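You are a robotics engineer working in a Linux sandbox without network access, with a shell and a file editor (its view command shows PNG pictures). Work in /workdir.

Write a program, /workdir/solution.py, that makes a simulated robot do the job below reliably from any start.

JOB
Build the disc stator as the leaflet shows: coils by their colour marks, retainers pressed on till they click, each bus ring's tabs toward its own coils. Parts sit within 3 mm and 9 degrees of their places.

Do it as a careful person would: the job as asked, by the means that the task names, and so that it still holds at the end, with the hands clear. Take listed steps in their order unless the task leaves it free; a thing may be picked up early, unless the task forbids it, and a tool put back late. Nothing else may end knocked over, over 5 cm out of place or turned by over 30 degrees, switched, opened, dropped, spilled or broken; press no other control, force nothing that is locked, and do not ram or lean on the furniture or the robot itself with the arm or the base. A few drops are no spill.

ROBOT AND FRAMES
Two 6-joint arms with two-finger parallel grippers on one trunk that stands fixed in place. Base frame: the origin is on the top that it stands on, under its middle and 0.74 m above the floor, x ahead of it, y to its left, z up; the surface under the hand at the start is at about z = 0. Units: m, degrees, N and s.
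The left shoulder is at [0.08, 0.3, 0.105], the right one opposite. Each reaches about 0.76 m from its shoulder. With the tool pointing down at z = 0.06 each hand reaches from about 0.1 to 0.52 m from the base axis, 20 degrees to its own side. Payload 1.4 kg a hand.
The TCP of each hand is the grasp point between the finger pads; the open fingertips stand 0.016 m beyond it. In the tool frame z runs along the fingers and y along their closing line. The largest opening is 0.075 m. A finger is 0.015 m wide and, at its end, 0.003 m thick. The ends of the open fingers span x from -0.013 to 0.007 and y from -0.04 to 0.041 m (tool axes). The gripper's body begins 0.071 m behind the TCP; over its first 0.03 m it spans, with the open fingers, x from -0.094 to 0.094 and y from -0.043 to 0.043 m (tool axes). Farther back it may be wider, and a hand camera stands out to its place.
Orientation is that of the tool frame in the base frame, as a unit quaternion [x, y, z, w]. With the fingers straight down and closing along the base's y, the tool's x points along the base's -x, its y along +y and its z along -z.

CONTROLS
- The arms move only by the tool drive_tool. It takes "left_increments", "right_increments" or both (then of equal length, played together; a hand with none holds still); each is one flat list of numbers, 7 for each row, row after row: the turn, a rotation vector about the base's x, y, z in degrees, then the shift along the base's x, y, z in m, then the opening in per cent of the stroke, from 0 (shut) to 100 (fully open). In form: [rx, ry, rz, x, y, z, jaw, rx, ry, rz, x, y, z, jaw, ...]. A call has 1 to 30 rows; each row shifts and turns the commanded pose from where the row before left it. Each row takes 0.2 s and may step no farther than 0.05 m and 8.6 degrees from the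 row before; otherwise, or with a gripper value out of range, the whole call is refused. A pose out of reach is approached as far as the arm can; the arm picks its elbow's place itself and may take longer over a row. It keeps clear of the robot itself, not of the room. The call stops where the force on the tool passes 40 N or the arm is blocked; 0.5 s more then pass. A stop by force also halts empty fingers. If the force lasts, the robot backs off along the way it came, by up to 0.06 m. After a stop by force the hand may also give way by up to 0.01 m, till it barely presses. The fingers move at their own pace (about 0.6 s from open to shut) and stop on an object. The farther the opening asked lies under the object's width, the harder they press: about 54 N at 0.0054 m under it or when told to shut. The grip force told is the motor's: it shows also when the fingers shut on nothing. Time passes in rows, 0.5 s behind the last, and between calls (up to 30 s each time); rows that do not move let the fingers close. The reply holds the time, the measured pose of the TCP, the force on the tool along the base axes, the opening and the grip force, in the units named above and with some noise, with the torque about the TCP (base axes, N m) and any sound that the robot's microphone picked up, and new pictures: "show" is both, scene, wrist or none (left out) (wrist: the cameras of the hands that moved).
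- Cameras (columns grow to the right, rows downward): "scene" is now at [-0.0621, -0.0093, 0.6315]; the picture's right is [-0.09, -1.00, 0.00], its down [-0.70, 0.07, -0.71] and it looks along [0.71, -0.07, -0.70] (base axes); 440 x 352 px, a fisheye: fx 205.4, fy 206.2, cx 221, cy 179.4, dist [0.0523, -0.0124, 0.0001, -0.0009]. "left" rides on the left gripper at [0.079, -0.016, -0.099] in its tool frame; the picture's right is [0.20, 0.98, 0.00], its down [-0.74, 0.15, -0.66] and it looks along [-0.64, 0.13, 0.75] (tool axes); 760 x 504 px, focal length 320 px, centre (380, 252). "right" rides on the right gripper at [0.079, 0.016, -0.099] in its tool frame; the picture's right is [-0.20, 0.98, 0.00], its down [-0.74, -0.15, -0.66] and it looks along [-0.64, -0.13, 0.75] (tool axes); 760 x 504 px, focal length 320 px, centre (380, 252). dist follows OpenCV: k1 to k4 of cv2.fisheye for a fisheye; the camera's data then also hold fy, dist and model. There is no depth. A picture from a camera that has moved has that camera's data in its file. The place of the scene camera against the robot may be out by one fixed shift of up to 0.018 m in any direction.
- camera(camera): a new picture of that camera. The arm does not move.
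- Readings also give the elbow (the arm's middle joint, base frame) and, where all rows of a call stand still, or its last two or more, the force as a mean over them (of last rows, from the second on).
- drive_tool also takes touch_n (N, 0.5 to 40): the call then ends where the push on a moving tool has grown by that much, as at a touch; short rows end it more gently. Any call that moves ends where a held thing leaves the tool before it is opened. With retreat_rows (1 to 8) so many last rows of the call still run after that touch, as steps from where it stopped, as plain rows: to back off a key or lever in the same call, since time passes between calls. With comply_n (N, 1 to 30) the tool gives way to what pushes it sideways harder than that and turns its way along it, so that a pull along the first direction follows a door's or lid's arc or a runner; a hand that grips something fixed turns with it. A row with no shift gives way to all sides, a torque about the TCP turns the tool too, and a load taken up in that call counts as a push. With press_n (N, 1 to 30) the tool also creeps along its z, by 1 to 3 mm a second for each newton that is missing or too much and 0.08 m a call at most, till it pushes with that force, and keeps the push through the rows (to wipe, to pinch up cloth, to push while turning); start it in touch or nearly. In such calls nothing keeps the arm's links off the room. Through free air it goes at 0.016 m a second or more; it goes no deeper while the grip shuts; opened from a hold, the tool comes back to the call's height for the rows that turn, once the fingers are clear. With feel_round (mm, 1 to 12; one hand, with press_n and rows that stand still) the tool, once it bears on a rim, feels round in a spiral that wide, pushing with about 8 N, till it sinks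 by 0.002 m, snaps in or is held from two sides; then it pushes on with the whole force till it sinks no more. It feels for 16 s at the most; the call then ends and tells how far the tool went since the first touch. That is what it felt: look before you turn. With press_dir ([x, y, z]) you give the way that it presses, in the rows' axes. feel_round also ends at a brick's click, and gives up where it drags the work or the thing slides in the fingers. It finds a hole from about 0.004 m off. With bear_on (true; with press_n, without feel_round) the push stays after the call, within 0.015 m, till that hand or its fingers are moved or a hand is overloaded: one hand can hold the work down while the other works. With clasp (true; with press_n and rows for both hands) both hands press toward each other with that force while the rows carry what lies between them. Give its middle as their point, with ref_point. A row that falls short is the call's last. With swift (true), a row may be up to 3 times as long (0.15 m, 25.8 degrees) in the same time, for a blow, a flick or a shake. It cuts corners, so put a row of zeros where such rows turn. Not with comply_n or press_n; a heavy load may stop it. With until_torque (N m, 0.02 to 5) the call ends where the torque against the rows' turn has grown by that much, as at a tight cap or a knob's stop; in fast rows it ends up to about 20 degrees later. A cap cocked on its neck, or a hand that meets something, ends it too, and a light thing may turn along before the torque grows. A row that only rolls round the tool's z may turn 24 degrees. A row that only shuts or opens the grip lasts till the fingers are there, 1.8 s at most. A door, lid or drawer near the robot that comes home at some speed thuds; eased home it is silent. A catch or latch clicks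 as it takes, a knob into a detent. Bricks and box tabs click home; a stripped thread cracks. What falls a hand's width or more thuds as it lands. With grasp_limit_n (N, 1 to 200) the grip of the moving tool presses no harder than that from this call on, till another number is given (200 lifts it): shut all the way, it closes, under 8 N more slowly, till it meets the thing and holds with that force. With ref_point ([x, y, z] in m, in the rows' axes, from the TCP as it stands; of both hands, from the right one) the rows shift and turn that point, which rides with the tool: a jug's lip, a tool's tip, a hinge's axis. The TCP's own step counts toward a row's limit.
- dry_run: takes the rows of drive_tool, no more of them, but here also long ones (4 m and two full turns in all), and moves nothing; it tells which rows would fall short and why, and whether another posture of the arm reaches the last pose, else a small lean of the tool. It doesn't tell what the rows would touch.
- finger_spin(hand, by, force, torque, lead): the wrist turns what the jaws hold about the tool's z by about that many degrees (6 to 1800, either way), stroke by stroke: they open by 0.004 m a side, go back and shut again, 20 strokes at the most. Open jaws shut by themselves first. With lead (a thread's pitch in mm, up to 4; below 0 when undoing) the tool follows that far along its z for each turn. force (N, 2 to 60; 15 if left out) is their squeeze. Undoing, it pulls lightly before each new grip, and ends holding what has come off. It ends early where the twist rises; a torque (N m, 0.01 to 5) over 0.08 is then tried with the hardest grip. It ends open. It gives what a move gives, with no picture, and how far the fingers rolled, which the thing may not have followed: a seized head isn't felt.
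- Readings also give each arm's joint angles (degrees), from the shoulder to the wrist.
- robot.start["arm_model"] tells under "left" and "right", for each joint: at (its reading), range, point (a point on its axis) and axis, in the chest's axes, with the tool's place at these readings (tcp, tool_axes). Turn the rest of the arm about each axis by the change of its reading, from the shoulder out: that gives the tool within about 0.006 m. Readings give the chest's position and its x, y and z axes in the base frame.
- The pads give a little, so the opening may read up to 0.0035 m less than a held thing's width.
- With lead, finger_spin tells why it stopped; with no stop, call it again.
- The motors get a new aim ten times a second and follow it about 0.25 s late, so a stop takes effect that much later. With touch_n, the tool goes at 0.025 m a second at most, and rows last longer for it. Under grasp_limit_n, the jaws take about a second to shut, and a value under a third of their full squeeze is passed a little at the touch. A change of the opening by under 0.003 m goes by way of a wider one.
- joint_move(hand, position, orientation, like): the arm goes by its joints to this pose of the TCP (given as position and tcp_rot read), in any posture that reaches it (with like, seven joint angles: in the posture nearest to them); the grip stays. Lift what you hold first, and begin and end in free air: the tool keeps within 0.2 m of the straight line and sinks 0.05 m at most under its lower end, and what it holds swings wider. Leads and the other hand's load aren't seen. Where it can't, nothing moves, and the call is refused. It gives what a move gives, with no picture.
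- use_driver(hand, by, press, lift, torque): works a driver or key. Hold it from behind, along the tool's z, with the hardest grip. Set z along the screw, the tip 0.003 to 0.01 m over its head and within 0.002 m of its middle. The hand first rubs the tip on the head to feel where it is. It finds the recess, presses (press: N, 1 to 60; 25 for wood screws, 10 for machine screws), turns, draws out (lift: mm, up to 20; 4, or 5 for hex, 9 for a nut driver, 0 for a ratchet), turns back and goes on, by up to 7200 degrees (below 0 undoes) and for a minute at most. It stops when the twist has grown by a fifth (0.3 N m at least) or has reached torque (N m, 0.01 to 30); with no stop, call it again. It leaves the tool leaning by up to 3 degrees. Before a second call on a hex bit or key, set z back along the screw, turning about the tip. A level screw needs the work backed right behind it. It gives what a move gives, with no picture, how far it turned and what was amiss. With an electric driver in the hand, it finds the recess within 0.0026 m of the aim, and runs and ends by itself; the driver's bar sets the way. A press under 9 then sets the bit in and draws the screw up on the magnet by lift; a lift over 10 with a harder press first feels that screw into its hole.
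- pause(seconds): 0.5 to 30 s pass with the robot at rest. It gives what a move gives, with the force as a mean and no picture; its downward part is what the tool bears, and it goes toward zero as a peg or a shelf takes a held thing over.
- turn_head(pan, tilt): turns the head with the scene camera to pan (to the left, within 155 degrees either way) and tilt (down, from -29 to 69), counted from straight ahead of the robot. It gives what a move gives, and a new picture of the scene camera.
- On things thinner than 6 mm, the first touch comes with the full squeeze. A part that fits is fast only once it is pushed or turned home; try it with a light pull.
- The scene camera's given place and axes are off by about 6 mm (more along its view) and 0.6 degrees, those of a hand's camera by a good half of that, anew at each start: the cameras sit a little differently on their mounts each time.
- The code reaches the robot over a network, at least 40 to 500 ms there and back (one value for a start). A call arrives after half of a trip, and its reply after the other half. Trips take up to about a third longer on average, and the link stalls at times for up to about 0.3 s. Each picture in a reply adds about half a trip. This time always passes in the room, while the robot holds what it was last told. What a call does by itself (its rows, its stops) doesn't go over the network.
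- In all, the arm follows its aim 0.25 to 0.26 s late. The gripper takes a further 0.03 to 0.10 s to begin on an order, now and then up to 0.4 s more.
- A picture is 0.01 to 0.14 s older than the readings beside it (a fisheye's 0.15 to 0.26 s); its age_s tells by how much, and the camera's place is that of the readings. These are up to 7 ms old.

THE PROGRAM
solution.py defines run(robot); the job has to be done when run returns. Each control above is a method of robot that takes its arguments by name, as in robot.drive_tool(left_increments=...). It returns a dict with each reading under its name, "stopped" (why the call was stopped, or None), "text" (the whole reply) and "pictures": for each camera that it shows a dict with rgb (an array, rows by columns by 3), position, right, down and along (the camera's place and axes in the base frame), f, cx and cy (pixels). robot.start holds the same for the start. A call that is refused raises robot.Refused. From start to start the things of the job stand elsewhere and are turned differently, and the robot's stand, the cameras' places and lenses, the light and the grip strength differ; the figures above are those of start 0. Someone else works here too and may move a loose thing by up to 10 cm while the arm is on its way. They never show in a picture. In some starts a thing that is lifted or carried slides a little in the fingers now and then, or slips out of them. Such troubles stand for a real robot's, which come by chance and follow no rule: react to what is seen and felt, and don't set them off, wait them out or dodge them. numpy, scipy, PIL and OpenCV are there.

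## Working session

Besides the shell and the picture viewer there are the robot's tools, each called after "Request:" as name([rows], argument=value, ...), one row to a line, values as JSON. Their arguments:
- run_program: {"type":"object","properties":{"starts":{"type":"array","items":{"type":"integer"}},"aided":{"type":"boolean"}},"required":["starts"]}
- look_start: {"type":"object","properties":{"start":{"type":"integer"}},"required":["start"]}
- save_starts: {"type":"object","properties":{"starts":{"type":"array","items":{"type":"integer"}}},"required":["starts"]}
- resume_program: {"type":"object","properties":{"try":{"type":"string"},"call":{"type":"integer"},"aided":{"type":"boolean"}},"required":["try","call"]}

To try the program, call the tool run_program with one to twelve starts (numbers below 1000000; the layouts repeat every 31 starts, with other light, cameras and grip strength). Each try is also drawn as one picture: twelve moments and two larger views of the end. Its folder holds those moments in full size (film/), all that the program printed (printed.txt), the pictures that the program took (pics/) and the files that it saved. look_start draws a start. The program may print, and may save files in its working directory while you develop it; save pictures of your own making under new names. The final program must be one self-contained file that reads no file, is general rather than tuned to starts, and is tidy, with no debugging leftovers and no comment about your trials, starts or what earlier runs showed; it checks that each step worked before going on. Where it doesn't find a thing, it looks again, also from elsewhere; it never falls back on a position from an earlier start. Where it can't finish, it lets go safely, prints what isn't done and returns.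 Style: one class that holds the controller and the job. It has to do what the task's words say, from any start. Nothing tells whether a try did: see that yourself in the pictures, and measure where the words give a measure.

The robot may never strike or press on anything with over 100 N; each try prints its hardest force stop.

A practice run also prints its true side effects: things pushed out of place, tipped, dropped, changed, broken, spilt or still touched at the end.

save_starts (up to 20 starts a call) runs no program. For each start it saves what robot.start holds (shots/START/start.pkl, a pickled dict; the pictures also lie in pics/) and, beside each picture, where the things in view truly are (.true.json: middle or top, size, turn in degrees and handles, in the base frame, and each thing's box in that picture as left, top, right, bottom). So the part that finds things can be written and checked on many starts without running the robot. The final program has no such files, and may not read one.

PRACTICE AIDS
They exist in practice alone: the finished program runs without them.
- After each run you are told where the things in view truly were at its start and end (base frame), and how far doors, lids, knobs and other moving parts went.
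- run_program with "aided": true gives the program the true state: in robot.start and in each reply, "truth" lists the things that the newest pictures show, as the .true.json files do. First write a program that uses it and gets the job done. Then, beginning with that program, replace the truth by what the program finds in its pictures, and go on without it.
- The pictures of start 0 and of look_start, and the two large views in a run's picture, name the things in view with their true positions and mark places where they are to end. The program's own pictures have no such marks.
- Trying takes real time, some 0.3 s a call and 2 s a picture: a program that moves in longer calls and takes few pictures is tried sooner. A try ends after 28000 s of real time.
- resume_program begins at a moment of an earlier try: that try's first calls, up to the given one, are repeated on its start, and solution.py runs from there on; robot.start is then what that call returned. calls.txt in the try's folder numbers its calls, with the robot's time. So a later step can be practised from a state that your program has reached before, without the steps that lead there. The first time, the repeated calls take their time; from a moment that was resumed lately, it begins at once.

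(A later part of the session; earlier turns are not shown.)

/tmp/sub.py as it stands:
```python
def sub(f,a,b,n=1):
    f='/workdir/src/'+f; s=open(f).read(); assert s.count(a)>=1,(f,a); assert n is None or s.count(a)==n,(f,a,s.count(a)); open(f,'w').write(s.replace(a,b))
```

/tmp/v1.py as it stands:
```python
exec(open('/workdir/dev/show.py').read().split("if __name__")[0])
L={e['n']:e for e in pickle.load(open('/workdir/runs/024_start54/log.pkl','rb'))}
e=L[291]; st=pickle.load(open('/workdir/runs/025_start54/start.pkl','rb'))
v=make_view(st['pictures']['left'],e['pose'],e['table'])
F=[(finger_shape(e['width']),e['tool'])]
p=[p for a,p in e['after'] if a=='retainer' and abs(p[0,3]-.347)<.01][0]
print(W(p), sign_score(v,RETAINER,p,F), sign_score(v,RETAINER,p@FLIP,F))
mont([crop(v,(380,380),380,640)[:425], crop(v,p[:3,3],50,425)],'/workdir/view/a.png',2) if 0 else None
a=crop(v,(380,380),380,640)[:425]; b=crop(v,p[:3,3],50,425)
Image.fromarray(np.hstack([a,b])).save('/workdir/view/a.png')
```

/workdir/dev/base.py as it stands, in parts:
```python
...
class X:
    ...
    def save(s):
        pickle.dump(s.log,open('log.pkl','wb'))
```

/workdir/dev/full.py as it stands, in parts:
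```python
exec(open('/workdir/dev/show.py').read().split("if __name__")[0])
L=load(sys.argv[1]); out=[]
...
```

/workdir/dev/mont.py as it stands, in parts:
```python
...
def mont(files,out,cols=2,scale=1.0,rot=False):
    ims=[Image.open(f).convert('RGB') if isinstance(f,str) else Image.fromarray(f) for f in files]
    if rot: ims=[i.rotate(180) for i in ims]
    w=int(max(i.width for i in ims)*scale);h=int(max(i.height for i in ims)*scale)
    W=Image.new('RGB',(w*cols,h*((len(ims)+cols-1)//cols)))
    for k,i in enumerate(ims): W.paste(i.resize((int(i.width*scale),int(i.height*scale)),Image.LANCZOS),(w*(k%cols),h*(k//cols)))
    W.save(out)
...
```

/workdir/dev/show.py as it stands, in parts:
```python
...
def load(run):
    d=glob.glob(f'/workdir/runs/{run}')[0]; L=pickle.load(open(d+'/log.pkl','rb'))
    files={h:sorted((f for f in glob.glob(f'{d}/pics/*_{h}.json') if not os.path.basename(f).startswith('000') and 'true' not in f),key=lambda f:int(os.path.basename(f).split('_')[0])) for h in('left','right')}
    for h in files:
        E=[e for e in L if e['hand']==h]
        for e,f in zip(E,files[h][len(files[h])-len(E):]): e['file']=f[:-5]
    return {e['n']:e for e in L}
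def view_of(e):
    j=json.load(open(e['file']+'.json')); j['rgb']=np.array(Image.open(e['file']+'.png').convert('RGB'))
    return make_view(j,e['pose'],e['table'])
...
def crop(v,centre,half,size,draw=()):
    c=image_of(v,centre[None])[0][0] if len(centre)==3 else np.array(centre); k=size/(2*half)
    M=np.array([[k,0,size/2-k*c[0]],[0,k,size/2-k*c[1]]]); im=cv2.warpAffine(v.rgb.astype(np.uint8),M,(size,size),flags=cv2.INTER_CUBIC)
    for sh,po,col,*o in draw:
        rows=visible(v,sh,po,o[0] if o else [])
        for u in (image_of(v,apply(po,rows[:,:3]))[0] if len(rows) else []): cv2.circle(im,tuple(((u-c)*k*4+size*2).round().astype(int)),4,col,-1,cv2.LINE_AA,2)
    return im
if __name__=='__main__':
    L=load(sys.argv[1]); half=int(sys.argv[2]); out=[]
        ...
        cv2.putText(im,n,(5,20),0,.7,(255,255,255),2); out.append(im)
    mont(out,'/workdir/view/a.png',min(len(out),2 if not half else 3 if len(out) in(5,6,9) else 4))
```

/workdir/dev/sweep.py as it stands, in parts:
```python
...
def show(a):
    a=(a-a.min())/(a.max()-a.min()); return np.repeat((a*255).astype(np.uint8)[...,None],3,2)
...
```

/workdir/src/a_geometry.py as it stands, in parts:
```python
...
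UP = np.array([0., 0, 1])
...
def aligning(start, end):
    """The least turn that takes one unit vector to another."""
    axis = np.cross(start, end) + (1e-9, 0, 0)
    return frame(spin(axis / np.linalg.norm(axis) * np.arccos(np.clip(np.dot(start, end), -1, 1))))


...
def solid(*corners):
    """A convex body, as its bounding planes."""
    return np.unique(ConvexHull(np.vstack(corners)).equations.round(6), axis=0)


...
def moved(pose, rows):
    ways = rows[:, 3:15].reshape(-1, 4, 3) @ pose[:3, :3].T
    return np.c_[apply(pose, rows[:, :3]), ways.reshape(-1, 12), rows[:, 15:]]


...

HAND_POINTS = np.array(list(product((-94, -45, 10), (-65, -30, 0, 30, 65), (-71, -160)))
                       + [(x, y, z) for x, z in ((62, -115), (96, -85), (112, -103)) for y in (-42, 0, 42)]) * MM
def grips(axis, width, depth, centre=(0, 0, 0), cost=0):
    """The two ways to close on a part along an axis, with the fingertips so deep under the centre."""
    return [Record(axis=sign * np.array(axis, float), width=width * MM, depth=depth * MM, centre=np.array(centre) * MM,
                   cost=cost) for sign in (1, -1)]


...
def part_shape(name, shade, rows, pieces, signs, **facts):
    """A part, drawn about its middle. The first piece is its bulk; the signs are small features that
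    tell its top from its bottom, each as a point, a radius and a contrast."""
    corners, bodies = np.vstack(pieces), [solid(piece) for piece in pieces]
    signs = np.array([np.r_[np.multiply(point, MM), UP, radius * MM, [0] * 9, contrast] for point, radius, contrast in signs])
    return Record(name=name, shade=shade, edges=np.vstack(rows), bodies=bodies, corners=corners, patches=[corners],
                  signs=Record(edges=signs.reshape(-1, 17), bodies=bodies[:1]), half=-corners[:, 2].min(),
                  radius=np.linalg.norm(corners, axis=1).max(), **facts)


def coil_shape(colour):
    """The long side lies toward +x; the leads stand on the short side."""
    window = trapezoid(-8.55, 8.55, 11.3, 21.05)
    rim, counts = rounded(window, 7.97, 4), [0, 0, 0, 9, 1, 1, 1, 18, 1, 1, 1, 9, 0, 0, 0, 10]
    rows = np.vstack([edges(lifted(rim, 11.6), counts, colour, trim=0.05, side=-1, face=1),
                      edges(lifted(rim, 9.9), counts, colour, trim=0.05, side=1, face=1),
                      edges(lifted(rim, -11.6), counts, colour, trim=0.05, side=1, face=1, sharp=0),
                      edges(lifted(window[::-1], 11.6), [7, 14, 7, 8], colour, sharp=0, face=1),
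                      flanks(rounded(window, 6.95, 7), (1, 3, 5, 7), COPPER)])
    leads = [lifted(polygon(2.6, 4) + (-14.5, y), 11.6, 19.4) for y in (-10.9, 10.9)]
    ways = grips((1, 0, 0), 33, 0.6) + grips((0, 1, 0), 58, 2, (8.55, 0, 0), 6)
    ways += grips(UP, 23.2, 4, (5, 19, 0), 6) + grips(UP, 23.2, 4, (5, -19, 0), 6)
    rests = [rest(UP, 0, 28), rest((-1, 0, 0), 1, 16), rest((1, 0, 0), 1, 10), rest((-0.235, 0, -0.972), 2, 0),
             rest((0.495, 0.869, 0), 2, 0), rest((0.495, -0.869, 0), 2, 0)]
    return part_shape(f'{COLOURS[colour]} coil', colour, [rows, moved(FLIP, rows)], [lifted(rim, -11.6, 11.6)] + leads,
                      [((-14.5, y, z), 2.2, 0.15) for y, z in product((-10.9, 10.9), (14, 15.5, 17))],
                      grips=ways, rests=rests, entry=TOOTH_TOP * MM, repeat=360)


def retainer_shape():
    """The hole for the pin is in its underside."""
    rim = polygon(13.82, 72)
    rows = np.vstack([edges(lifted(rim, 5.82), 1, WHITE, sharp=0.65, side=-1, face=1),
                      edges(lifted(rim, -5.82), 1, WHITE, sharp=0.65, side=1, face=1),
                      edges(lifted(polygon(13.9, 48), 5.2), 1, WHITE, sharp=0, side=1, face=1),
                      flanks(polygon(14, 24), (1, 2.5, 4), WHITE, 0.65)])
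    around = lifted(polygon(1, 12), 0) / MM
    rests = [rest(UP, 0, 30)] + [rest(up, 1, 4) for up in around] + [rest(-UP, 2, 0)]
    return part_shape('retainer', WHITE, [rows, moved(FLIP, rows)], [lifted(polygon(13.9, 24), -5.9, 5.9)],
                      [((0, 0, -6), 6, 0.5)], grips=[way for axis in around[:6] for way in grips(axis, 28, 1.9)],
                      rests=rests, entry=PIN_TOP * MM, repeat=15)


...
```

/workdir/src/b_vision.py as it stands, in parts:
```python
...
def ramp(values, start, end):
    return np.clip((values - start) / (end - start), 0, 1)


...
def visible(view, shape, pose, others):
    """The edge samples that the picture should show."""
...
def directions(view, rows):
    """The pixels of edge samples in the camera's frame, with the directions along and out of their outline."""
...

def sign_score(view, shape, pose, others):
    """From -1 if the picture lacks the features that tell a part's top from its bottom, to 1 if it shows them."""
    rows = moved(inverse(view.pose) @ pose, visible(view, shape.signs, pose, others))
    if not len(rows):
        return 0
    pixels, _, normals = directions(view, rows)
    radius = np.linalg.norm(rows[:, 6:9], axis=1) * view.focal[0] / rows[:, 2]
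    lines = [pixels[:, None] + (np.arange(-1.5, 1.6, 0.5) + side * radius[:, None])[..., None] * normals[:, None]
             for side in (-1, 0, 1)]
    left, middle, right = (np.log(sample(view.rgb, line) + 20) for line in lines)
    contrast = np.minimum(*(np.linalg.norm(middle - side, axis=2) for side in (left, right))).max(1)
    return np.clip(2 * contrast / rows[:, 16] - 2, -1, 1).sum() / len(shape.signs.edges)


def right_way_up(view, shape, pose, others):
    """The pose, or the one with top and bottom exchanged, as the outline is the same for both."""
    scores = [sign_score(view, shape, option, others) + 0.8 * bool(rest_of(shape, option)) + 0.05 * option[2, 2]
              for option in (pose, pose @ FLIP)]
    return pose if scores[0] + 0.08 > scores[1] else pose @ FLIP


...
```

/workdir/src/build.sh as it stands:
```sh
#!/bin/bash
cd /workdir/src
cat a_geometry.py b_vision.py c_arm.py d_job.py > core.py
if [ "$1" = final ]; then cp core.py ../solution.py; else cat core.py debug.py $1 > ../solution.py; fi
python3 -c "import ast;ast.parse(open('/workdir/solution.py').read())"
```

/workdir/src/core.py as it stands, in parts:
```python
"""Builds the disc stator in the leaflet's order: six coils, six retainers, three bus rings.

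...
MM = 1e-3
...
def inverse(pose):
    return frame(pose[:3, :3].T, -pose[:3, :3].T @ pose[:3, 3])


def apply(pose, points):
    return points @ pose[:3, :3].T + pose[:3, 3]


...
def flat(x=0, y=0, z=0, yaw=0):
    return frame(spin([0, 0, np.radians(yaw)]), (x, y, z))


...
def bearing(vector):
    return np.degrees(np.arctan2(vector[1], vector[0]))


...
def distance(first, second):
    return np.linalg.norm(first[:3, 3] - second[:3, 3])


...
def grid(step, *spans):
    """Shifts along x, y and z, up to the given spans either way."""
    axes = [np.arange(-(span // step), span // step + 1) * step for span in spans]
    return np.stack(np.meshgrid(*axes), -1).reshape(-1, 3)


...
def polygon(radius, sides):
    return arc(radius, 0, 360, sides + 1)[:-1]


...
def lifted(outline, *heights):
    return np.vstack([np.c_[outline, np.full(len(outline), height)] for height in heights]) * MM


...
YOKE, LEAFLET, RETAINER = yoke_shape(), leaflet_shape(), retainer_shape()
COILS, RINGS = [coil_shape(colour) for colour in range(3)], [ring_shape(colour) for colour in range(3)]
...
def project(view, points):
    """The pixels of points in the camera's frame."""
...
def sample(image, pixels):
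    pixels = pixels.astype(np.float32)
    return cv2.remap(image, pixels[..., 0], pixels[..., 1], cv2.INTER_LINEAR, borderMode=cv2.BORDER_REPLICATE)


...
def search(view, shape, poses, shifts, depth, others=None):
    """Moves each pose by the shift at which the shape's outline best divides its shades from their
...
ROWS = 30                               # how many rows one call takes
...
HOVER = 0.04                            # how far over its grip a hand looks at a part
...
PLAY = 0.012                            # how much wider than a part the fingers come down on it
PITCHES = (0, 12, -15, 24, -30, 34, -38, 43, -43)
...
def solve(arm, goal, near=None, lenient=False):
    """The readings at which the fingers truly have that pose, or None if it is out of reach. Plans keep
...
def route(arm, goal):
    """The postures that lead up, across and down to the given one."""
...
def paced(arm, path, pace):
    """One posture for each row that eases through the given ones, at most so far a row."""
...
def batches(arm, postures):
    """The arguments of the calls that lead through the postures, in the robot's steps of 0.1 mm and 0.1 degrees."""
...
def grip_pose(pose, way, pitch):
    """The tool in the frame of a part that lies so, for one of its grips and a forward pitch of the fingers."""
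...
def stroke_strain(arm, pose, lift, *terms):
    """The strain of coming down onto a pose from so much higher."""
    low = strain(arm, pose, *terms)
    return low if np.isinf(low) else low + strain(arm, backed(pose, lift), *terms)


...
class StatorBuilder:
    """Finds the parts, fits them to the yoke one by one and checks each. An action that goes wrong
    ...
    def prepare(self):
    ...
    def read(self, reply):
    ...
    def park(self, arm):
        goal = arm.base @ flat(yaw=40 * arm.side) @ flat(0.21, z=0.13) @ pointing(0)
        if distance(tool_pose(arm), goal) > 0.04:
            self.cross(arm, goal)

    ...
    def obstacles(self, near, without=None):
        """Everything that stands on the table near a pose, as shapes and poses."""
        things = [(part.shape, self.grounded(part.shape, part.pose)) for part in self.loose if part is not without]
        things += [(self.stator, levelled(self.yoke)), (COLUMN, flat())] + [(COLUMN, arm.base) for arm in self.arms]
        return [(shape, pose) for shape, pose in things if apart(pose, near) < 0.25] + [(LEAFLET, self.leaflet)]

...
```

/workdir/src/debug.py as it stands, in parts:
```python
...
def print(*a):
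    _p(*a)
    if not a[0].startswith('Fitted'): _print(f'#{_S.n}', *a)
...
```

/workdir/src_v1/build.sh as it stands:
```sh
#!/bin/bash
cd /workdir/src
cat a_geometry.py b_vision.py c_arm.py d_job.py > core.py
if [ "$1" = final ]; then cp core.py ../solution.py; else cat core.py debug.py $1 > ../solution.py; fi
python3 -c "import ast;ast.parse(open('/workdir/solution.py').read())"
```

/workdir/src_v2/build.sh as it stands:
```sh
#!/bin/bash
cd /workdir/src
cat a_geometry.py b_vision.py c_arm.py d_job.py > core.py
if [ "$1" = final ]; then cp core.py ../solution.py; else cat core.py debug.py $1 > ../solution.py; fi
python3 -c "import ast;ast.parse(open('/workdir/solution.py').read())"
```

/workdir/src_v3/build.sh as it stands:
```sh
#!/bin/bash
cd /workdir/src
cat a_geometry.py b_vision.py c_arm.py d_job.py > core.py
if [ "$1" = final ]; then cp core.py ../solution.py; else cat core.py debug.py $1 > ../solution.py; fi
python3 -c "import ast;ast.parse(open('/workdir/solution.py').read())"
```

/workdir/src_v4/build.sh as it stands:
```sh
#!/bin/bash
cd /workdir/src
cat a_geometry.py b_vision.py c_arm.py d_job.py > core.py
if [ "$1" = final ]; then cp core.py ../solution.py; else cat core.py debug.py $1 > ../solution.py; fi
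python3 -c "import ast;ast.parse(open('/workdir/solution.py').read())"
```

```bash
cd /workdir; cat > /tmp/signs2.py <<'E'
exec(open('/workdir/dev/show.py').read().split("if __name__")[0])
data=[x for x in pickle.load(open('/tmp/signs.pkl','rb')) if x['vis']]
def view(x): return Record(rgb=x['rgb'].astype(np.float32),pose=x['cam'],focal=x['focal'],centre=x['centre'],dist=None,size=np.array([120,120]))
def spot(x,R=7):
    v=view(x); ring=lifted(polygon(R,8),-5.9); off=grid(0.8*MM,1.7*MM,1.7*MM,0)
    pts=np.vstack([[0,0,-5.9*MM],ring])[None]+off[:,None]
    px=project(v,apply(inverse(v.pose)@x['pose'],pts)); g=np.log(sample(v.rgb,px).mean(2)+20)
    c=g[:,1:]-g[:,:1]
    return c.min(1).max(), np.sort(c,1)[:,2].max()
for x in data: x['new']=spot(x)
sel=sorted([x for x in data if x['new'][0]>0.04 or x['flipped'] or x['score']>-0.5],key=lambda x:-x['new'][0])
print(len(data),len(sel))
out=[]
for x in sel[:120]:
    h=int(np.clip(0.022*320/x['d'],14,60)); im=cv2.resize(x['rgb'][60-h:60+h,60-h:60+h],(104,104),interpolation=cv2.INTER_CUBIC)
    cv2.putText(im,'%.2f %.1f'%(x['new'][0],x['score']),(2,11),0,.42,(255,255,0),1); cv2.putText(im,'%d %d %d'%(x['n'],x['ang'],x['d']*1e3),(2,100),0,.38,(0,255,0),1); out.append(im)
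mont(out,'/workdir/view/a.png',12)
L=load('026_start3'); e=L[132]; v=view_of(e); p=[p for a,p in e['after'] if a=='retainer' and p[2,3]>.02][0]
Image.fromarray(np.hstack([crop(v,(380,380),380,640)[:425],crop(v,p[:3,3],50,425,[(RETAINER,p,(0,255,0))])])).save('/workdir/view/b.png'); print([(round(s,2),c) for a,_,q,s,c in e['log'] if a=='retainer' and distance(q,p)<.002])
E
python3 /tmp/signs2.py
```

```text
450 71
[(0.69, 59)]
```

View /workdir/view/a.png

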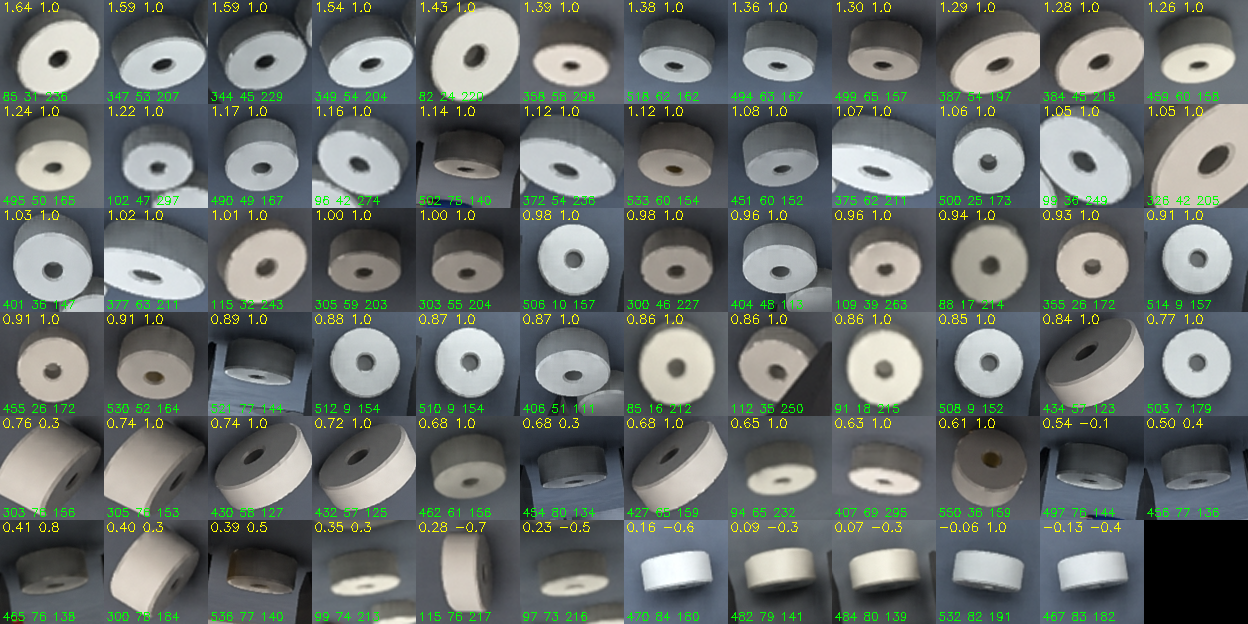

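View /workdir/view/b.png

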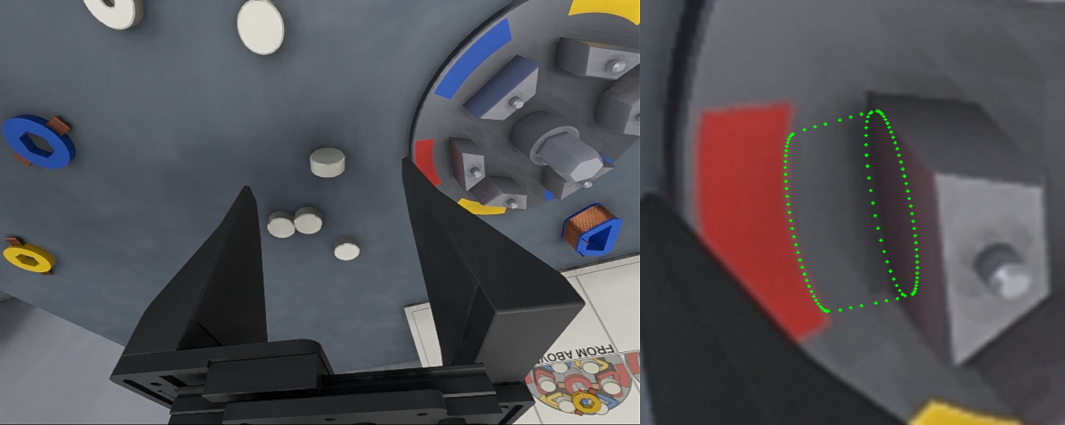

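```bash
cd /workdir; cp -r src src_v5; cat dev/t_body2.py | head -50; cat dev/t_plan.py; cat /tmp/sub.py; python3 - <<'E'
import pickle,collections,re
out,model=pickle.load(open('/workdir/runs/022_start15/map.pkl','rb'))
print(collections.Counter(re.sub(r'[\d.,\-\[\]]+\s*','',o[3])[:150] for o in out).most_common(10))
print(model['left'])
E
```

```text
import sys, pickle, re, json, glob; sys.path.insert(0, '/workdir/src')
from core import *
start = pickle.load(open('/workdir/shots/15/start.pkl', 'rb'))
arms = {n: describe_arm(start, n) for n in ('left', 'right')}
data = pickle.load(open('/tmp/body.pkl', 'rb'))
out, model = pickle.load(open('/workdir/runs/022_start15/map.pkl', 'rb'))
# add blocked end poses
for name, pose, knots, text in out:
    if 'no clear posture' in text or 'another posture' in text: data.append((name, knots[-1], 2))
def seg(p, a, b):
    t = np.clip((p - a) @ (b - a) / ((b - a) @ (b - a)), 0, 1); return np.linalg.norm(p - a - t[:, None] * (b - a), axis=1)
F = []
for n, q, y in data:
    a = arms[n]; P, ax, pts = chain(a, q)
    hand = apply(P, HAND_POINTS); fing = apply(P, finger_points(0.075)); wr = np.array([pts[3], pts[4], pts[5]])
    base = pts[0] * (1, 1, 0)
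    axis = apply(P, np.array([[0, 0, z] for z in (0, -0.05, -0.1)]))
    F.append([y, -np.degrees(q[0]) * -a.side * -1 if 0 else np.degrees(q[0]) * a.side, np.degrees(q[2]), np.degrees(q[3]),
              seg(hand, pts[1], pts[2]).min(), seg(fing, pts[1], pts[2]).min(), seg(hand, base, base + (0, 0, 0.1)).min(), seg(fing, base, base + (0, 0, 0.1)).min(),
              np.linalg.norm(np.vstack([hand, fing])[:, :2], axis=1).min(), seg(axis, pts[1], pts[2]).min(), np.linalg.norm(axis - pts[1], axis=1).min()])
F = np.array(F); np.save('/tmp/F.npy', F)
import matplotlib; matplotlib.use('Agg')
import pickle,time,json,sys
exec(open('/workdir/src/core.py').read())
np.set_printoptions(suppress=True,linewidth=200,precision=2)
def truth(s):
    th={}
    for c in ['scene','left','right']:
        for t in json.load(open(f'/workdir/shots/{s}/pics/000_{c}.true.json'))['things']: th[(t['name'],tuple(t['centre']))]=t
    return list(th.values())
class R:
    Refused=KeyError
S={x.name:x for x in COILS+RINGS}; S['coil retainer']=RETAINER
def setup(s,seed=None,tumble=0):
    r=R(); r.start=pickle.load(open(f'/workdir/shots/{s}/start.pkl','rb')); b=StatorBuilder(r)
    b.leaflet=flat(0.9,0); g=np.random.default_rng((seed or 0)*100+s)
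    for t in truth(s):
        p=flat(*t['centre'][:2],yaw=t['yaw'])
        if 'yoke' in t['name']: b.yoke=p
        elif 'leaf' in t['name']: b.leaflet=flat(*t['centre'][:2],yaw=t['yaw']+90)@flat(-0.0965)
        elif t['name'] in S:
            sh=S[t['name']]; up=UP
            if g.random()<tumble: up=sh.rests[g.choice([1,-1]) if sh is RETAINER else g.integers(len(sh.rests))].up
            b.loose.append(Record(shape=sh,pose=standing(sh,p@aligning(up,UP)),view=None))
    if b.yoke is None:
        p=r.start['pictures']['scene']; b.yoke=b.find_yoke(make_view(p,given_pose(p)))
    if seed is not None:
        for a in b.arms: a.bias=np.radians(g.normal(size=6)*[.6,.6,1,2.5,2,2])
    return b
def play(b):
    msg=[]; worst=0
    while b.seats:
        shape=b.seats[0].shape; b.shifts=0; b.missed=[]
        if not b.spare(shape): b.seats=[x for x in b.seats if x.shape is not shape]; msg.append('-'); continue
        for n in range(8):
            b.seat_costs={}; b.look_at=lambda *a:None; t=time.time()
            try: arm,part,hold=b.choose_part(shape)
            except RuntimeError as e:
                msg.append('\n  FAIL %s %s\n'%(shape.name,[(p.pose[:2,3]*1e3,p.pose[2,:3]) for p in b.spare(shape)])); b.seats=[x for x in b.seats if x.shape is not shape]; break
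            worst=max(worst,time.time()-t); t=time.time()
            b.forget(part); pitch=np.degrees(np.arcsin(-(part.pose@hold.tool)[2,0]))
            arm.held=Record(shape=part.shape,pose=inverse(hold.tool),width=hold.width)
            seat=b.choose_seat(arm,part.shape,hold.tool,hold.width)
            tag=('!' if part.shape is not shape else '')+arm.name[0]+('%.0f'%pitch if abs(pitch)>1 else '')+('(%.0f)'%hold.cost if hold.cost>8 else '')
            if not hold.direct or part.shape is not shape:
                spot=b.choose_spot(arm); b.record(part.shape,spot.final); b.shifts+=1; msg.append(tag+'>'); arm.held=None
                worst=max(worst,time.time()-t)
            else:
                b.seats=[o for o in b.seats if o is not seat.seat]; b.stator=joined([(b.stator,flat()),(shape,seat.pose)]); msg.append(tag+('[%.0f]'%seat.cost if seat.cost>3 else '')+' '); arm.held=None
                break
        else: msg.append('LOOP'); b.seats=b.seats[1:]
    return ''.join(msg),worst
if __name__=='__main__':
  seed=int(sys.argv[1]); tumble=float(sys.argv[2])
  for s in eval(sys.argv[3]):
    b=setup(s,seed,tumble); t=time.time(); m,w=play(b)
    print(s,m,'%.0fs worst %.1f'%(time.time()-t,w),flush=True)
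def sub(f,a,b,n=1):
    f='/workdir/src/'+f; s=open(f).read(); assert s.count(a)>=1,(f,a); assert n is None or s.count(a)==n,(f,a,s.count(a)); open(f,'w').write(s.replace(a,b))
[('every row is in reach', 587), ("right hand would fall short: row (row : the arm would meet the robot's body; short by m and degrees; no clear posture reaches the last pose from here;", 86), ("left hand would fall short: row (row : the arm would meet the robot's body; short by m and degrees; no clear posture reaches the last pose from here)", 84), ("left hand would fall short: row (row : the arm would meet the robot's body; short by m and degrees; no clear posture reaches the last pose from here; ", 81), ("right hand would fall short: row (row : the arm would meet the robot's body; short by m and degrees; no clear posture reaches the last pose from here)", 47), ("right hand would fall short: row (row : the arm would meet the robot's body; short by m and degrees; another posture of the arm reaches the last pose)", 9), ("left hand would fall short: row (row : the arm would meet the robot's body; short by m and degrees; another posture of the arm reaches the last pose)", 6)]
{'at': [0.24, 24.93, 0.0, 72.22, 82.63, 89.68, 0.48], 'range': [[-148.0, 173.0], [-88.0, 118.0], [0.0, 0.0], [2.0, 175.0], [-88.0, 88.0], [2.0, 178.0], [-118.0, 118.0]], 'point': [[0.06, 0.3, -0.0409], [0.08, 0.2999, 0.0], [0.08, 0.2999, 0.0], [0.1913, 0.2994, 0.2394], [0.4419, 0.2984, 0.2684], [0.4816, 0.2982, 0.1946], [0.4423, 0.2982, 0.1591]], 'axis': [[0.0, 0.0, -1.0], [0.0042, 1.0, 0.0], [0.0, 0.0, 0.0], [0.0042, 1.0, 0.0], [0.0042, 1.0, 0.0], [1.0, -0.0042, 0.0038], [-0.0037, 0.0056, 1.0]], 'slides': [False, False, False, False, False, False, False], 'tcp': [0.3987, 0.2973, 0.028], 'tool_axes': [[-1.0, -0.0041, -0.0037],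 [-0.0041, 1.0, -0.0056], [0.0037, -0.0056, -1.0]]}
```

```bash
cd /workdir/src; python3 - <<'E'
exec(open('/tmp/sub.py').read())
sub('a_geometry.py',"product((-94, -45, 10), (-65","product((-108, -45, 10), (-65")
sub('a_geometry.py','''    """A part, drawn about its middle. The first piece is its bulk; the signs are small features that
    tell its top from its bottom, each as a point, a radius and a contrast."""
    corners, bodies = np.vstack(pieces), [solid(piece) for piece in pieces]
    signs = np.array([np.r_[np.multiply(point, MM), UP, radius * MM, [0] * 9, contrast] for point, radius, contrast in signs])
''','''    """A part, drawn about its middle. The first piece is its bulk; the signs are the points at which a
    picture tells its top from its bottom."""
    corners, bodies = np.vstack(pieces), [solid(piece) for piece in pieces]
    signs = np.array([np.r_[point, UP, [0] * 11] for point in signs])
''')
sub('a_geometry.py',"[((-14.5, y, z), 2.2, 0.15) for y, z in product((-10.9, 10.9), (14, 15.5, 17))],","lifted([(-14.5, -10.9), (-14.5, 10.9)], 14, 15.5, 17),")
sub('a_geometry.py',"[((0, 0, -6), 6, 0.5)], grips=[way for axis in around[:6] for way in grips(axis, 28, 1.9)],\n                      rests","lifted([(0, 0), *polygon(7, 8)], -6),\n                      grips=[way for axis in around[:6] for way in grips(axis, 28, 1.9)], rests")
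s=open('b_vision.py').read()
a=s.index('def sign_score'); b=s.index('def right_way_up')
s=s[:a]+'''def lead_score(view, rows):
    """How clearly the signs of a coil lie on thin upright things."""
    pixels, _, normals = directions(view, rows)
    radius = 2.2 * MM * view.focal[0] / rows[:, 2]
    lines = [pixels[:, None] + (np.arange(-1.5, 1.6, 0.5) + side * radius[:, None])[..., None] * normals[:, None]
             for side in (-1, 0, 1)]
    left, middle, right = (np.log(sample(view.rgb, line) + 20) for line in lines)
    contrast = np.minimum(*(np.linalg.norm(middle - side, axis=2) for side in (left, right))).max(1)
    return np.clip(contrast / 0.075 - 2, -1, 1).mean()


def hole_score(view, rows):
    """How clearly the first sign of a retainer is darker than all those around it. A face seen nearly
    edge on may not show its hole."""
    points = rows[:, :3] + apply(aligning(UP, rows[0, 3:6]), grid(0.8 * MM, 1.7 * MM, 1.7 * MM, 0))[:, None]
    light = np.log(sample(view.rgb, project(view, points)).mean(2) + 20)
    squareness = rows[0, :3] @ rows[0, 3:6] / np.linalg.norm(rows[0, :3])
    return np.clip((light[:, 1:] - light[:, :1]).min(1).max() / 0.12 - 1, -ramp(squareness, 0.2, 0.35), 1)


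def sign_score(view, shape, pose, others):
    """From -1 if the picture lacks the features that tell a part's top from its bottom, to 1 if it shows them."""
    rows = moved(inverse(view.pose) @ pose, visible(view, shape.signs, pose, others))
    shown = len(rows) / max(1, len(shape.signs.edges))
    if shape is RETAINER:
        return hole_score(view, rows) if shown == 1 else 0
    return shown * lead_score(view, rows) if shown else 0


'''+s[b:]
open('b_vision.py','w').write(s)
E
./build.sh; cd ..; cp /tmp/signs.pkl /tmp/signs_old.pkl; python3 /tmp/signs.py; python3 /tmp/v1.py; python3 - <<'E'
import pickle,numpy as np
a=pickle.load(open('/tmp/signs_old.pkl','rb')); b=pickle.load(open('/tmp/signs.pkl','rb'))
print(np.histogram([x['score'] for x in b],np.linspace(-1,1,11))[0])
for x,y in zip(a,b):
    if abs(x['score']-y['score'])>0.55 : print(x['run'],x['n'],'%.0f'%x['ang'],'%.2f -> %.2f'%(x['score'],y['score']),y['vis'])
E
```

```text
474
[346.8  41.7   5.4  -6.6 178.1] -1.0 0
[285   8   6   4   4 102   0   0   1  64]
026_start12 61 53 -1.00 -> 0.00 6
026_start12 64 34 -1.00 -> 0.00 7
026_start12 85 32 -1.00 -> 0.00 6
026_start12 87 33 -1.00 -> 0.00 6
026_start12 375 65 -1.00 -> 0.00 8
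026_start12 377 66 -1.00 -> 0.00 6
026_start12 454 80 0.34 -> 1.00 9
026_start12 456 78 0.36 -> 1.00 9
026_start12 470 85 -0.62 -> 0.00 5
026_start12 473 82 -0.97 -> -0.00 9
026_start12 475 81 -1.00 -> -0.00 9
026_start12 477 80 -0.56 -> -0.00 9
026_start12 479 81 -1.00 -> -0.00 9
026_start12 497 77 -0.11 -> 1.00 9
026_start12 532 82 1.00 -> -0.00 9
026_start20 69 82 -1.00 -> -0.00 9
026_start20 69 82 -1.00 -> -0.00 9
026_start20 69 81 -1.00 -> -0.00 9
026_start20 69 81 -1.00 -> -0.00 9
026_start20 71 79 -1.00 -> -0.00 9
026_start20 71 80 -1.00 -> -0.00 9
026_start20 71 78 -1.00 -> -0.00 9
026_start20 71 78 -1.00 -> -0.00 9
026_start20 73 79 -1.00 -> -0.00 9
026_start20 73 80 -1.00 -> -0.00 9
026_start20 73 78 -1.00 -> -0.00 9
026_start20 73 79 -1.00 -> -0.00 9
026_start20 75 78 -1.00 -> -0.00 9
026_start20 75 80 -1.00 -> -0.00 9
026_start20 75 77 -1.00 -> -0.00 9
026_start20 75 79 -1.00 -> -0.00 9
026_start20 86 42 -1.00 -> 0.00 6
026_start20 92 46 -1.00 -> 0.00 7
026_start20 98 59 -1.00 -> 0.00 5
026_start20 107 78 -0.83 -> -0.00 9
026_start20 110 54 -1.00 -> 0.00 6
026_start20 110 66 -1.00 -> 0.00 6
026_start20 119 32 -1.00 -> 0.00 7
026_start20 121 33 -1.00 -> 0.00 5
026_start20 131 54 -1.00 -> 0.00 7
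026_start3 64 45 -1.00 -> 0.00 8
026_start3 67 21 -1.00 -> 0.00 6
026_start3 70 75 -1.00 -> -0.28 9
026_start3 73 81 -1.00 -> -0.00 9
026_start3 73 83 -1.00 -> -0.00 9
026_start3 73 82 -1.00 -> -0.00 9
026_start3 73 75 -1.00 -> -0.06 9
026_start3 82 45 -1.00 -> 0.00 6
026_start3 85 43 -1.00 -> 0.00 8
026_start3 103 38 -1.00 -> 0.00 6
026_start3 106 35 -1.00 -> 0.00 8
026_start3 109 4 -1.00 -> 0.00 5
026_start3 112 75 -1.00 -> -0.27 9
026_start3 115 75 -1.00 -> -0.08 9
026_start3 115 82 -1.00 -> 0.00 7
026_start3 115 81 -1.00 -> -0.00 9
026_start3 117 78 -1.00 -> -0.00 9
026_start3 117 83 -1.00 -> 0.00 8
026_start3 117 82 -1.00 -> -0.00 9
026_start3 129 83 -1.00 -> -0.00 9
026_start3 132 80 -1.00 -> -0.00 9
026_start7 69 74 -1.00 -> -0.37 9
026_start7 72 76 -1.00 -> -0.04 9
026_start7 72 75 -1.00 -> -0.15 9
026_start7 72 78 -1.00 -> -0.00 9
026_start7 72 82 -1.00 -> -0.00 9
026_start7 74 77 -1.00 -> -0.00 9
026_start7 74 77 -1.00 -> -0.00 9
026_start7 74 79 -1.00 -> -0.00 9
026_start7 74 83 -1.00 -> -0.00 9
026_start7 85 32 -1.00 -> 0.00 7
026_start7 91 16 -1.00 -> 0.00 7
026_start7 97 73 -1.00 -> -0.43 9
026_start7 97 78 -1.00 -> -0.00 9
026_start7 97 78 -1.00 -> -0.00 9
026_start7 97 74 -0.55 -> 0.78 9
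026_start7 99 74 -1.00 -> -0.34 9
026_start7 99 79 -1.00 -> -0.00 9
026_start7 99 79 -1.00 -> -0.00 9
026_start7 99 75 0.31 -> 1.00 9
026_start7 109 84 -1.00 -> -0.00 9
026_start7 112 52 -1.00 -> 0.00 7
026_start7 112 36 1.00 -> 0.00 7
026_start7 115 76 -0.72 -> 1.00 9
026_start7 300 78 0.34 -> 1.00 9
026_start7 303 76 0.33 -> 1.00 9
026_start7 358 55 -1.00 -> 0.00 6
026_start7 476 82 -1.00 -> -0.00 9
026_start7 479 82 -0.90 -> -0.00 9
026_start7 513 84 -1.00 -> -0.00 9
026_start7 519 84 -0.82 -> 0.00 5
026_start7 547 84 -0.92 -> -0.00 9
```

```bash
cd /workdir/src; cat > exp_g.py <<'E'

def run(robot):
    import pickle
    job = StatorBuilder(robot); job.prepare(); job.loose = []; out = []
    for arm in job.arms: job.park(arm)
    cases = [(RINGS[2], x, y, 122) for x, y in ((0.111, -0.173), (0.132, -0.093), (0.181, -0.312), (0.12, -0.2), (0.16, -0.24), (0.08, -0.12), (0.06, -0.17))]
    cases += [(RETAINER, x, y, 0) for x, y in ((0.1, -0.03), (0.1, -0.15))]
    cases += [(COILS[0], x, y, yaw) for x, y in ((0.12, 0.18), (0.17, 0.27)) for yaw in (0, 60, 120)]
    for shape, x, y, yaw in cases:
        pose = flat(x, y, shape.half, yaw)
        for arm, pitch, (k, way) in product(job.arms, PITCHES, enumerate(shape.grips)):
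            if abs(way.axis[2]) > 0.6: continue
            tool = pose @ grip_pose(pose, way, pitch)
            cost = stroke_strain(arm, tool, HOVER, [way.width + PLAY], job.obstacles(pose), 0.008)
            if np.isinf(cost): continue
            postures = paced(arm, route(arm, solve(arm, tool, None, True)), 0.04)
            postures = postures[::-(len(postures) // ROWS + 1)][::-1]
            text = robot.dry_run(**batches(arm, postures)[0])['text']
            out.append((shape.name, x, y, yaw, arm.name, pitch, k, cost + abs(pitch) / 6 + way.cost, tool, postures, text))
    pickle.dump(out, open('holds.pkl', 'wb'))
E
./build.sh exp_g.py
```

```text
(no output)
```

Request:
run_program(starts=[7], aided=true)

```text
start 7: the program ran to its end; ended at 163 s after 390 calls; force stops 0; side effects: none; picture: runs/027_start7/film.png
truly, at the start (base frame, m): red coil middle [0.362, 0.365, 0.016], turned 157.0 degrees; yellow coil middle [0.197, 0.341, 0.016], turned -24.0 degrees; blue coil middle [0.229, 0.555, 0.016], turned -32.0 degrees; blue coil middle [0.455, 0.373, 0.016], turned -41.0 degrees; yellow coil middle [0.312, 0.448, 0.016], turned -98.0 degrees; red bus ring middle [0.401, -0.163, 0.004], turned -64.0 degrees; yellow bus ring middle [0.457, -0.3, 0.004], turned -162.0 degrees; blue bus ring middle [0.111, -0.173, 0.004], turned -58.0 degrees; coil retainer middle [0.22, 0.033, 0.006], turned 116.0 degrees; coil retainer middle [0.166, -0.088, 0.006], turned -97.0 degrees; coil retainer middle [0.441, 0.061, 0.006], turned 175.0 degrees; coil retainer middle [0.296, -0.013, 0.006], turned 147.0 degrees; coil retainer middle [0.348, 0.034, 0.006], turned -169.0 degrees; coil retainer middle [0.387, -0.079, 0.006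], turned -122.0 degrees; stator yoke middle [0.32, 0.18, 0.034], turned -90.0 degrees; leaflet middle [0.641, 0.168, 0.133], turned -90.0 degrees
truly, at the end (base frame, m): red coil middle [0.362, 0.365, 0.016], turned 157.0 degrees; yellow coil middle [0.197, 0.341, 0.016], turned -24.0 degrees; blue coil middle [0.455, 0.373, 0.016], turned -41.0 degrees; red coil middle [0.532, 0.433, 0.016], turned -91.0 degrees; yellow coil middle [0.312, 0.448, 0.016], turned -98.0 degrees; red bus ring middle [0.401, -0.163, 0.004], turned -64.0 degrees; yellow bus ring middle [0.457, -0.3, 0.004], turned -162.0 degrees; blue bus ring middle [0.111, -0.173, 0.004], turned -58.0 degrees; coil retainer middle [0.22, 0.033, 0.006], turned 116.0 degrees; coil retainer middle [0.166, -0.088, 0.006], turned -97.0 degrees; coil retainer middle [0.441, 0.061, 0.006], turned 175.0 degrees; coil retainer middle [0.296, -0.013, 0.006], turned 147.0 degrees; coil retainer middle [0.348, 0.034, 0.006], turned -169.0 degrees; coil retainer middle [0.387, -0.079, 0.006], turned -122.0 degrees; stator yoke middle [0.32, 0.18, 0.034], turned -90.0 degrees
```

```bash
cd /workdir; cat > /tmp/holds.py <<'E'
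import pickle,re,sys,itertools
exec(open('/workdir/src/core.py').read())
np.set_printoptions(suppress=True,linewidth=200,precision=0)
out=pickle.load(open(sys.argv[1],'rb'))
for key,g in itertools.groupby(out,lambda o:o[:4]):
    g=list(g); print(key)
    for arm in ('left','right'):
        s=''
        for o in sorted([o for o in g if o[4]==arm],key=lambda o:o[7]):
            t=o[10]; n=len(o[9])
            if 'every row' in t: tag='OK'
            else:
                rows=[int(x) for x in re.search(r'short: row ([\d, ]+)',t)[1].split(',')]
                tag=('B' if 'body' in t else 'A' if 'other arm' in t else '?')+('e' if n in rows else 'w')+'%d'%(1e3*float(re.search(r'short by ([\d.]+)',t)[1]))
            s+=' %d/%d:%s'%(o[5],bearing(-o[8][:2,0]),tag)
        print('  ',arm,s)
E
python3 /tmp/holds.py runs/027_start7/holds.pkl; grep -n "blue bus\|own body" runs/0*_start7/printed.txt | head -5; ls -d runs/*_start7
```

```text
('blue bus ring', 0.111, -0.173, 122)
   left  12/-31:Be15 24/-31:Be15 24/-85:Be13 0/176:Be20 34/-85:Be11 34/-31:Be38 0/-4:Be19 43/-85:Be10 43/-31:Bw23 12/-4:Be16 -15/176:Be15 12/176:Be22 24/-4:Be16 24/-112:Be13 -30/176:Be36 34/-112:OK 34/-4:Be16 34/-58:Be7 -38/176:Be59 43/-112:OK 43/-4:Be17 12/-112:Ae4
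   right  0/-31:Be17 12/-31:Be20 -15/-31:Be16 0/-58:Be3 24/-31:Be22 -30/-31:Be13 0/-4:Be19 -38/-31:Be6 12/-4:Be21 -15/-4:Be13 -15/68:Be4 24/-4:Be23 -30/-4:Be7 -30/68:OK -38/-4:Be27 -38/68:OK
('blue bus ring', 0.132, -0.093, 122)
   left  0/-85:OK 12/-85:OK 24/-85:OK -15/-31:OK 0/-112:OK 34/-85:OK 43/-85:OK 12/-112:OK -15/-4:OK 24/176:OK 24/-112:OK 0/-31:OK 34/-112:OK -30/-4:OK 12/176:OK 43/-112:OK 34/176:OK
   right  -15/-58:OK -15/-31:OK -30/-58:OK -38/-58:OK -30/-31:OK 0/68:OK -38/-31:OK 12/68:OK -15/-4:OK -15/68:OK 24/68:OK -30/-4:OK 0/-31:OK 34/68:Be30 -38/-4:OK -30/68:OK 43/68:Be16
('blue bus ring', 0.181, -0.312, 122)
   left  43/-85:Ae33 43/-112:Ae67
   right  0/-58:OK 0/-85:Be24 12/-85:Be16 -15/-85:OK -30/-58:OK -15/-58:OK 24/-85:Be26 -38/-58:OK -30/-85:OK 0/68:Be10 -30/-31:OK 34/-85:Be32 -38/-85:OK -38/-31:OK -15/68:OK -30/68:OK -30/-4:OK 34/68:Be23 -38/68:OK 12/68:Be19 -38/-4:OK 24/68:Be22
('blue bus ring', 0.12, -0.2, 122)
   left  43/-85:Be10 43/-31:Be22 24/-31:Ae9 12/-31:Be19 -15/149:Be19 34/-112:Be14 -30/149:Be26 43/-112:Be13 34/-31:Be33 43/-58:Be27 24/-112:Be14 -38/149:Be7
   right  0/-31:Be35 -30/-31:Be13 0/-4:Be27 12/-31:Be3 -38/-31:Be11 -15/-31:Be18 -15/-4:Be12 24/-31:Be7 -30/-4:Bw5 -30/68:Be9 -38/-4:OK -38/68:Bw10
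('blue bus ring', 0.16, -0.24, 122)
   left  43/-58:Ae11 24/-58:Ae35 34/-58:Ae12 43/-112:Be20 43/-85:Ae38
   right  0/-31:Be9 0/-58:Be21 -15/-31:OK -30/-58:OK 12/-58:Be33 -15/-58:Be7 -38/-58:OK 24/-58:Be38 -30/-31:OK -38/-31:OK -30/68:OK -30/-4:OK -38/68:OK -38/-4:OK 34/-58:Be22
('blue bus ring', 0.08, -0.12, 122)
   left  0/-4:OK 0/-112:OK 12/-4:OK 12/-112:OK -15/-4:OK 0/176:OK -30/-4:OK 34/-112:OK 34/176:OK 24/176:OK 24/-112:OK -38/-4:OK 43/-112:OK 43/176:OK 24/-4:OK 34/-4:OK -30/176:Be22 12/176:OK -15/176:Bw4 43/-4:OK -38/176:Be46
   right  -30/-31:OK 0/-4:OK 0/68:OK -15/-31:OK -38/-31:OK -15/-4:OK -15/68:OK -30/-4:OK -38/-4:OK -30/68:OK -30/-58:Be10
('blue bus ring', 0.06, -0.17, 122)
   left  0/149:Be16 0/176:Be36 0/-4:Be17 12/-4:Be18 12/176:Be19 -15/176:Be53 -15/-4:Be19 0/-31:Ae21 24/-112:Be15 24/-4:Be18 24/176:Be23 -30/176:Be23 34/-112:Be15 43/-31:Be38 -15/149:Be37 34/-4:Be19 43/-112:Be12 -38/176:Be50 34/-31:Be15 -30/149:Be5 43/-4:Be27 -38/149:Be20
   right  0/-4:Be18 0/-31:Be8 -15/-4:Be14 -30/-4:Be13 -38/-4:Be12 -30/68:Be10 -38/68:Bw10 -38/-31:Be20
('retainer', 0.1, -0.03, 0)
   left  -30/0:OK -38/0:OK -38/29:OK -30/-30:OK -15/-90:Be9 43/180:OK 34/180:OK 43/-150:OK
   right  -30/-30:OK -30/0:OK -38/-30:OK -38/0:OK -38/-60:OK -15/60:OK
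('retainer', 0.1, -0.15, 0)
   left  0/0:Be15 0/180:Be10 0/-30:Be17 12/-90:Be9 12/0:Be15 12/180:Be11 12/-119:OK -15/180:Be10 -15/0:Be14 0/29:OK -15/29:OK 0/149:Be12 24/-90:OK 24/0:Be15 24/-150:Be22 24/-119:OK 24/180:Be10 -30/180:Be16 -30/29:OK 34/-90:OK 34/0:Be15 34/-150:OK 34/-119:OK -38/29:OK -38/180:Be46 -30/0:Be9 34/180:Be8 43/-150:OK 43/-120:OK 43/0:Be9 12/-150:Be32 12/-60:Be10
   right  0/-30:Be5 0/0:Be21 0/29:OK 12/0:Be5 12/29:OK -15/-30:Be13 -15/0:OK -15/29:OK -15/60:OK -30/-30:Be4 -30/0:OK -30/29:OK -30/60:OK -38/-30:Be9 -38/0:OK -38/29:OK -38/60:OK
('red coil', 0.12, 0.18, 0)
   left  -30/-90:OK 0/0:OK 0/-180:Be4 -38/-90:OK 12/0:Be3 -15/0:OK -15/-180:Be11 24/0:Be18 -30/0:OK -30/-180:Be15 12/-180:Be33 -43/-90:OK 34/0:Be9 -38/-180:Be19 43/0:Be17 -38/0:OK
   right 
('red coil', 0.12, 0.18, 60)
   left  0/-120:Be11 -15/-120:Be15 -30/-30:OK 0/59:Be36 -38/-30:OK 12/-120:Be9 -30/-120:Be19 -38/59:Bw26 24/-120:Be7 -30/59:Be25 34/-120:Be18
   right  -30/-30:OK -38/-30:OK
('red coil', 0.12, 0.18, 120)
   left  0/29:Be9 0/-150:Be15 12/29:Be9 12/-150:Be11 -15/29:Be11 -15/-150:Be20 24/-150:Be10 24/29:Be12 34/-150:Be10 -30/29:Be13 -30/-60:OK -38/-60:OK
   right 
('red coil', 0.17, 0.27, 0)
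   left  -15/-90:Be34 -30/-90:Be3 -38/-90:Be10 -43/-90:Be13 0/-90:Be39 -30/0:OK 34/-90:Be25 -43/90:Be9
   right 
('red coil', 0.17, 0.27, 60)
   left  -15/59:Be6 -30/59:OK -30/-30:OK -38/59:OK 0/59:Be33 -38/-30:OK 34/59:Be37
   right 
('red coil', 0.17, 0.27, 120)
   left  -30/29:OK -38/29:OK -43/29:OK -30/-60:Be12
   right 
runs/026_start7/printed.txt:5:#673 Planning afresh for a blue bus ring: the robot's own body is in the way.
runs/026_start7/printed.txt:6:#674 Planning afresh for a blue bus ring: the robot's own body is in the way.
runs/026_start7/printed.txt:7:#675 Planning afresh for a blue bus ring: the robot's own body is in the way.
runs/026_start7/printed.txt:8:#676 Planning afresh for a blue bus ring: the robot's own body is in the way.
runs/026_start7/printed.txt:9:#677 Planning afresh for a blue bus ring: the robot's own body is in the way.
runs/011_start7
runs/016_start7
runs/026_start7
runs/027_start7
```

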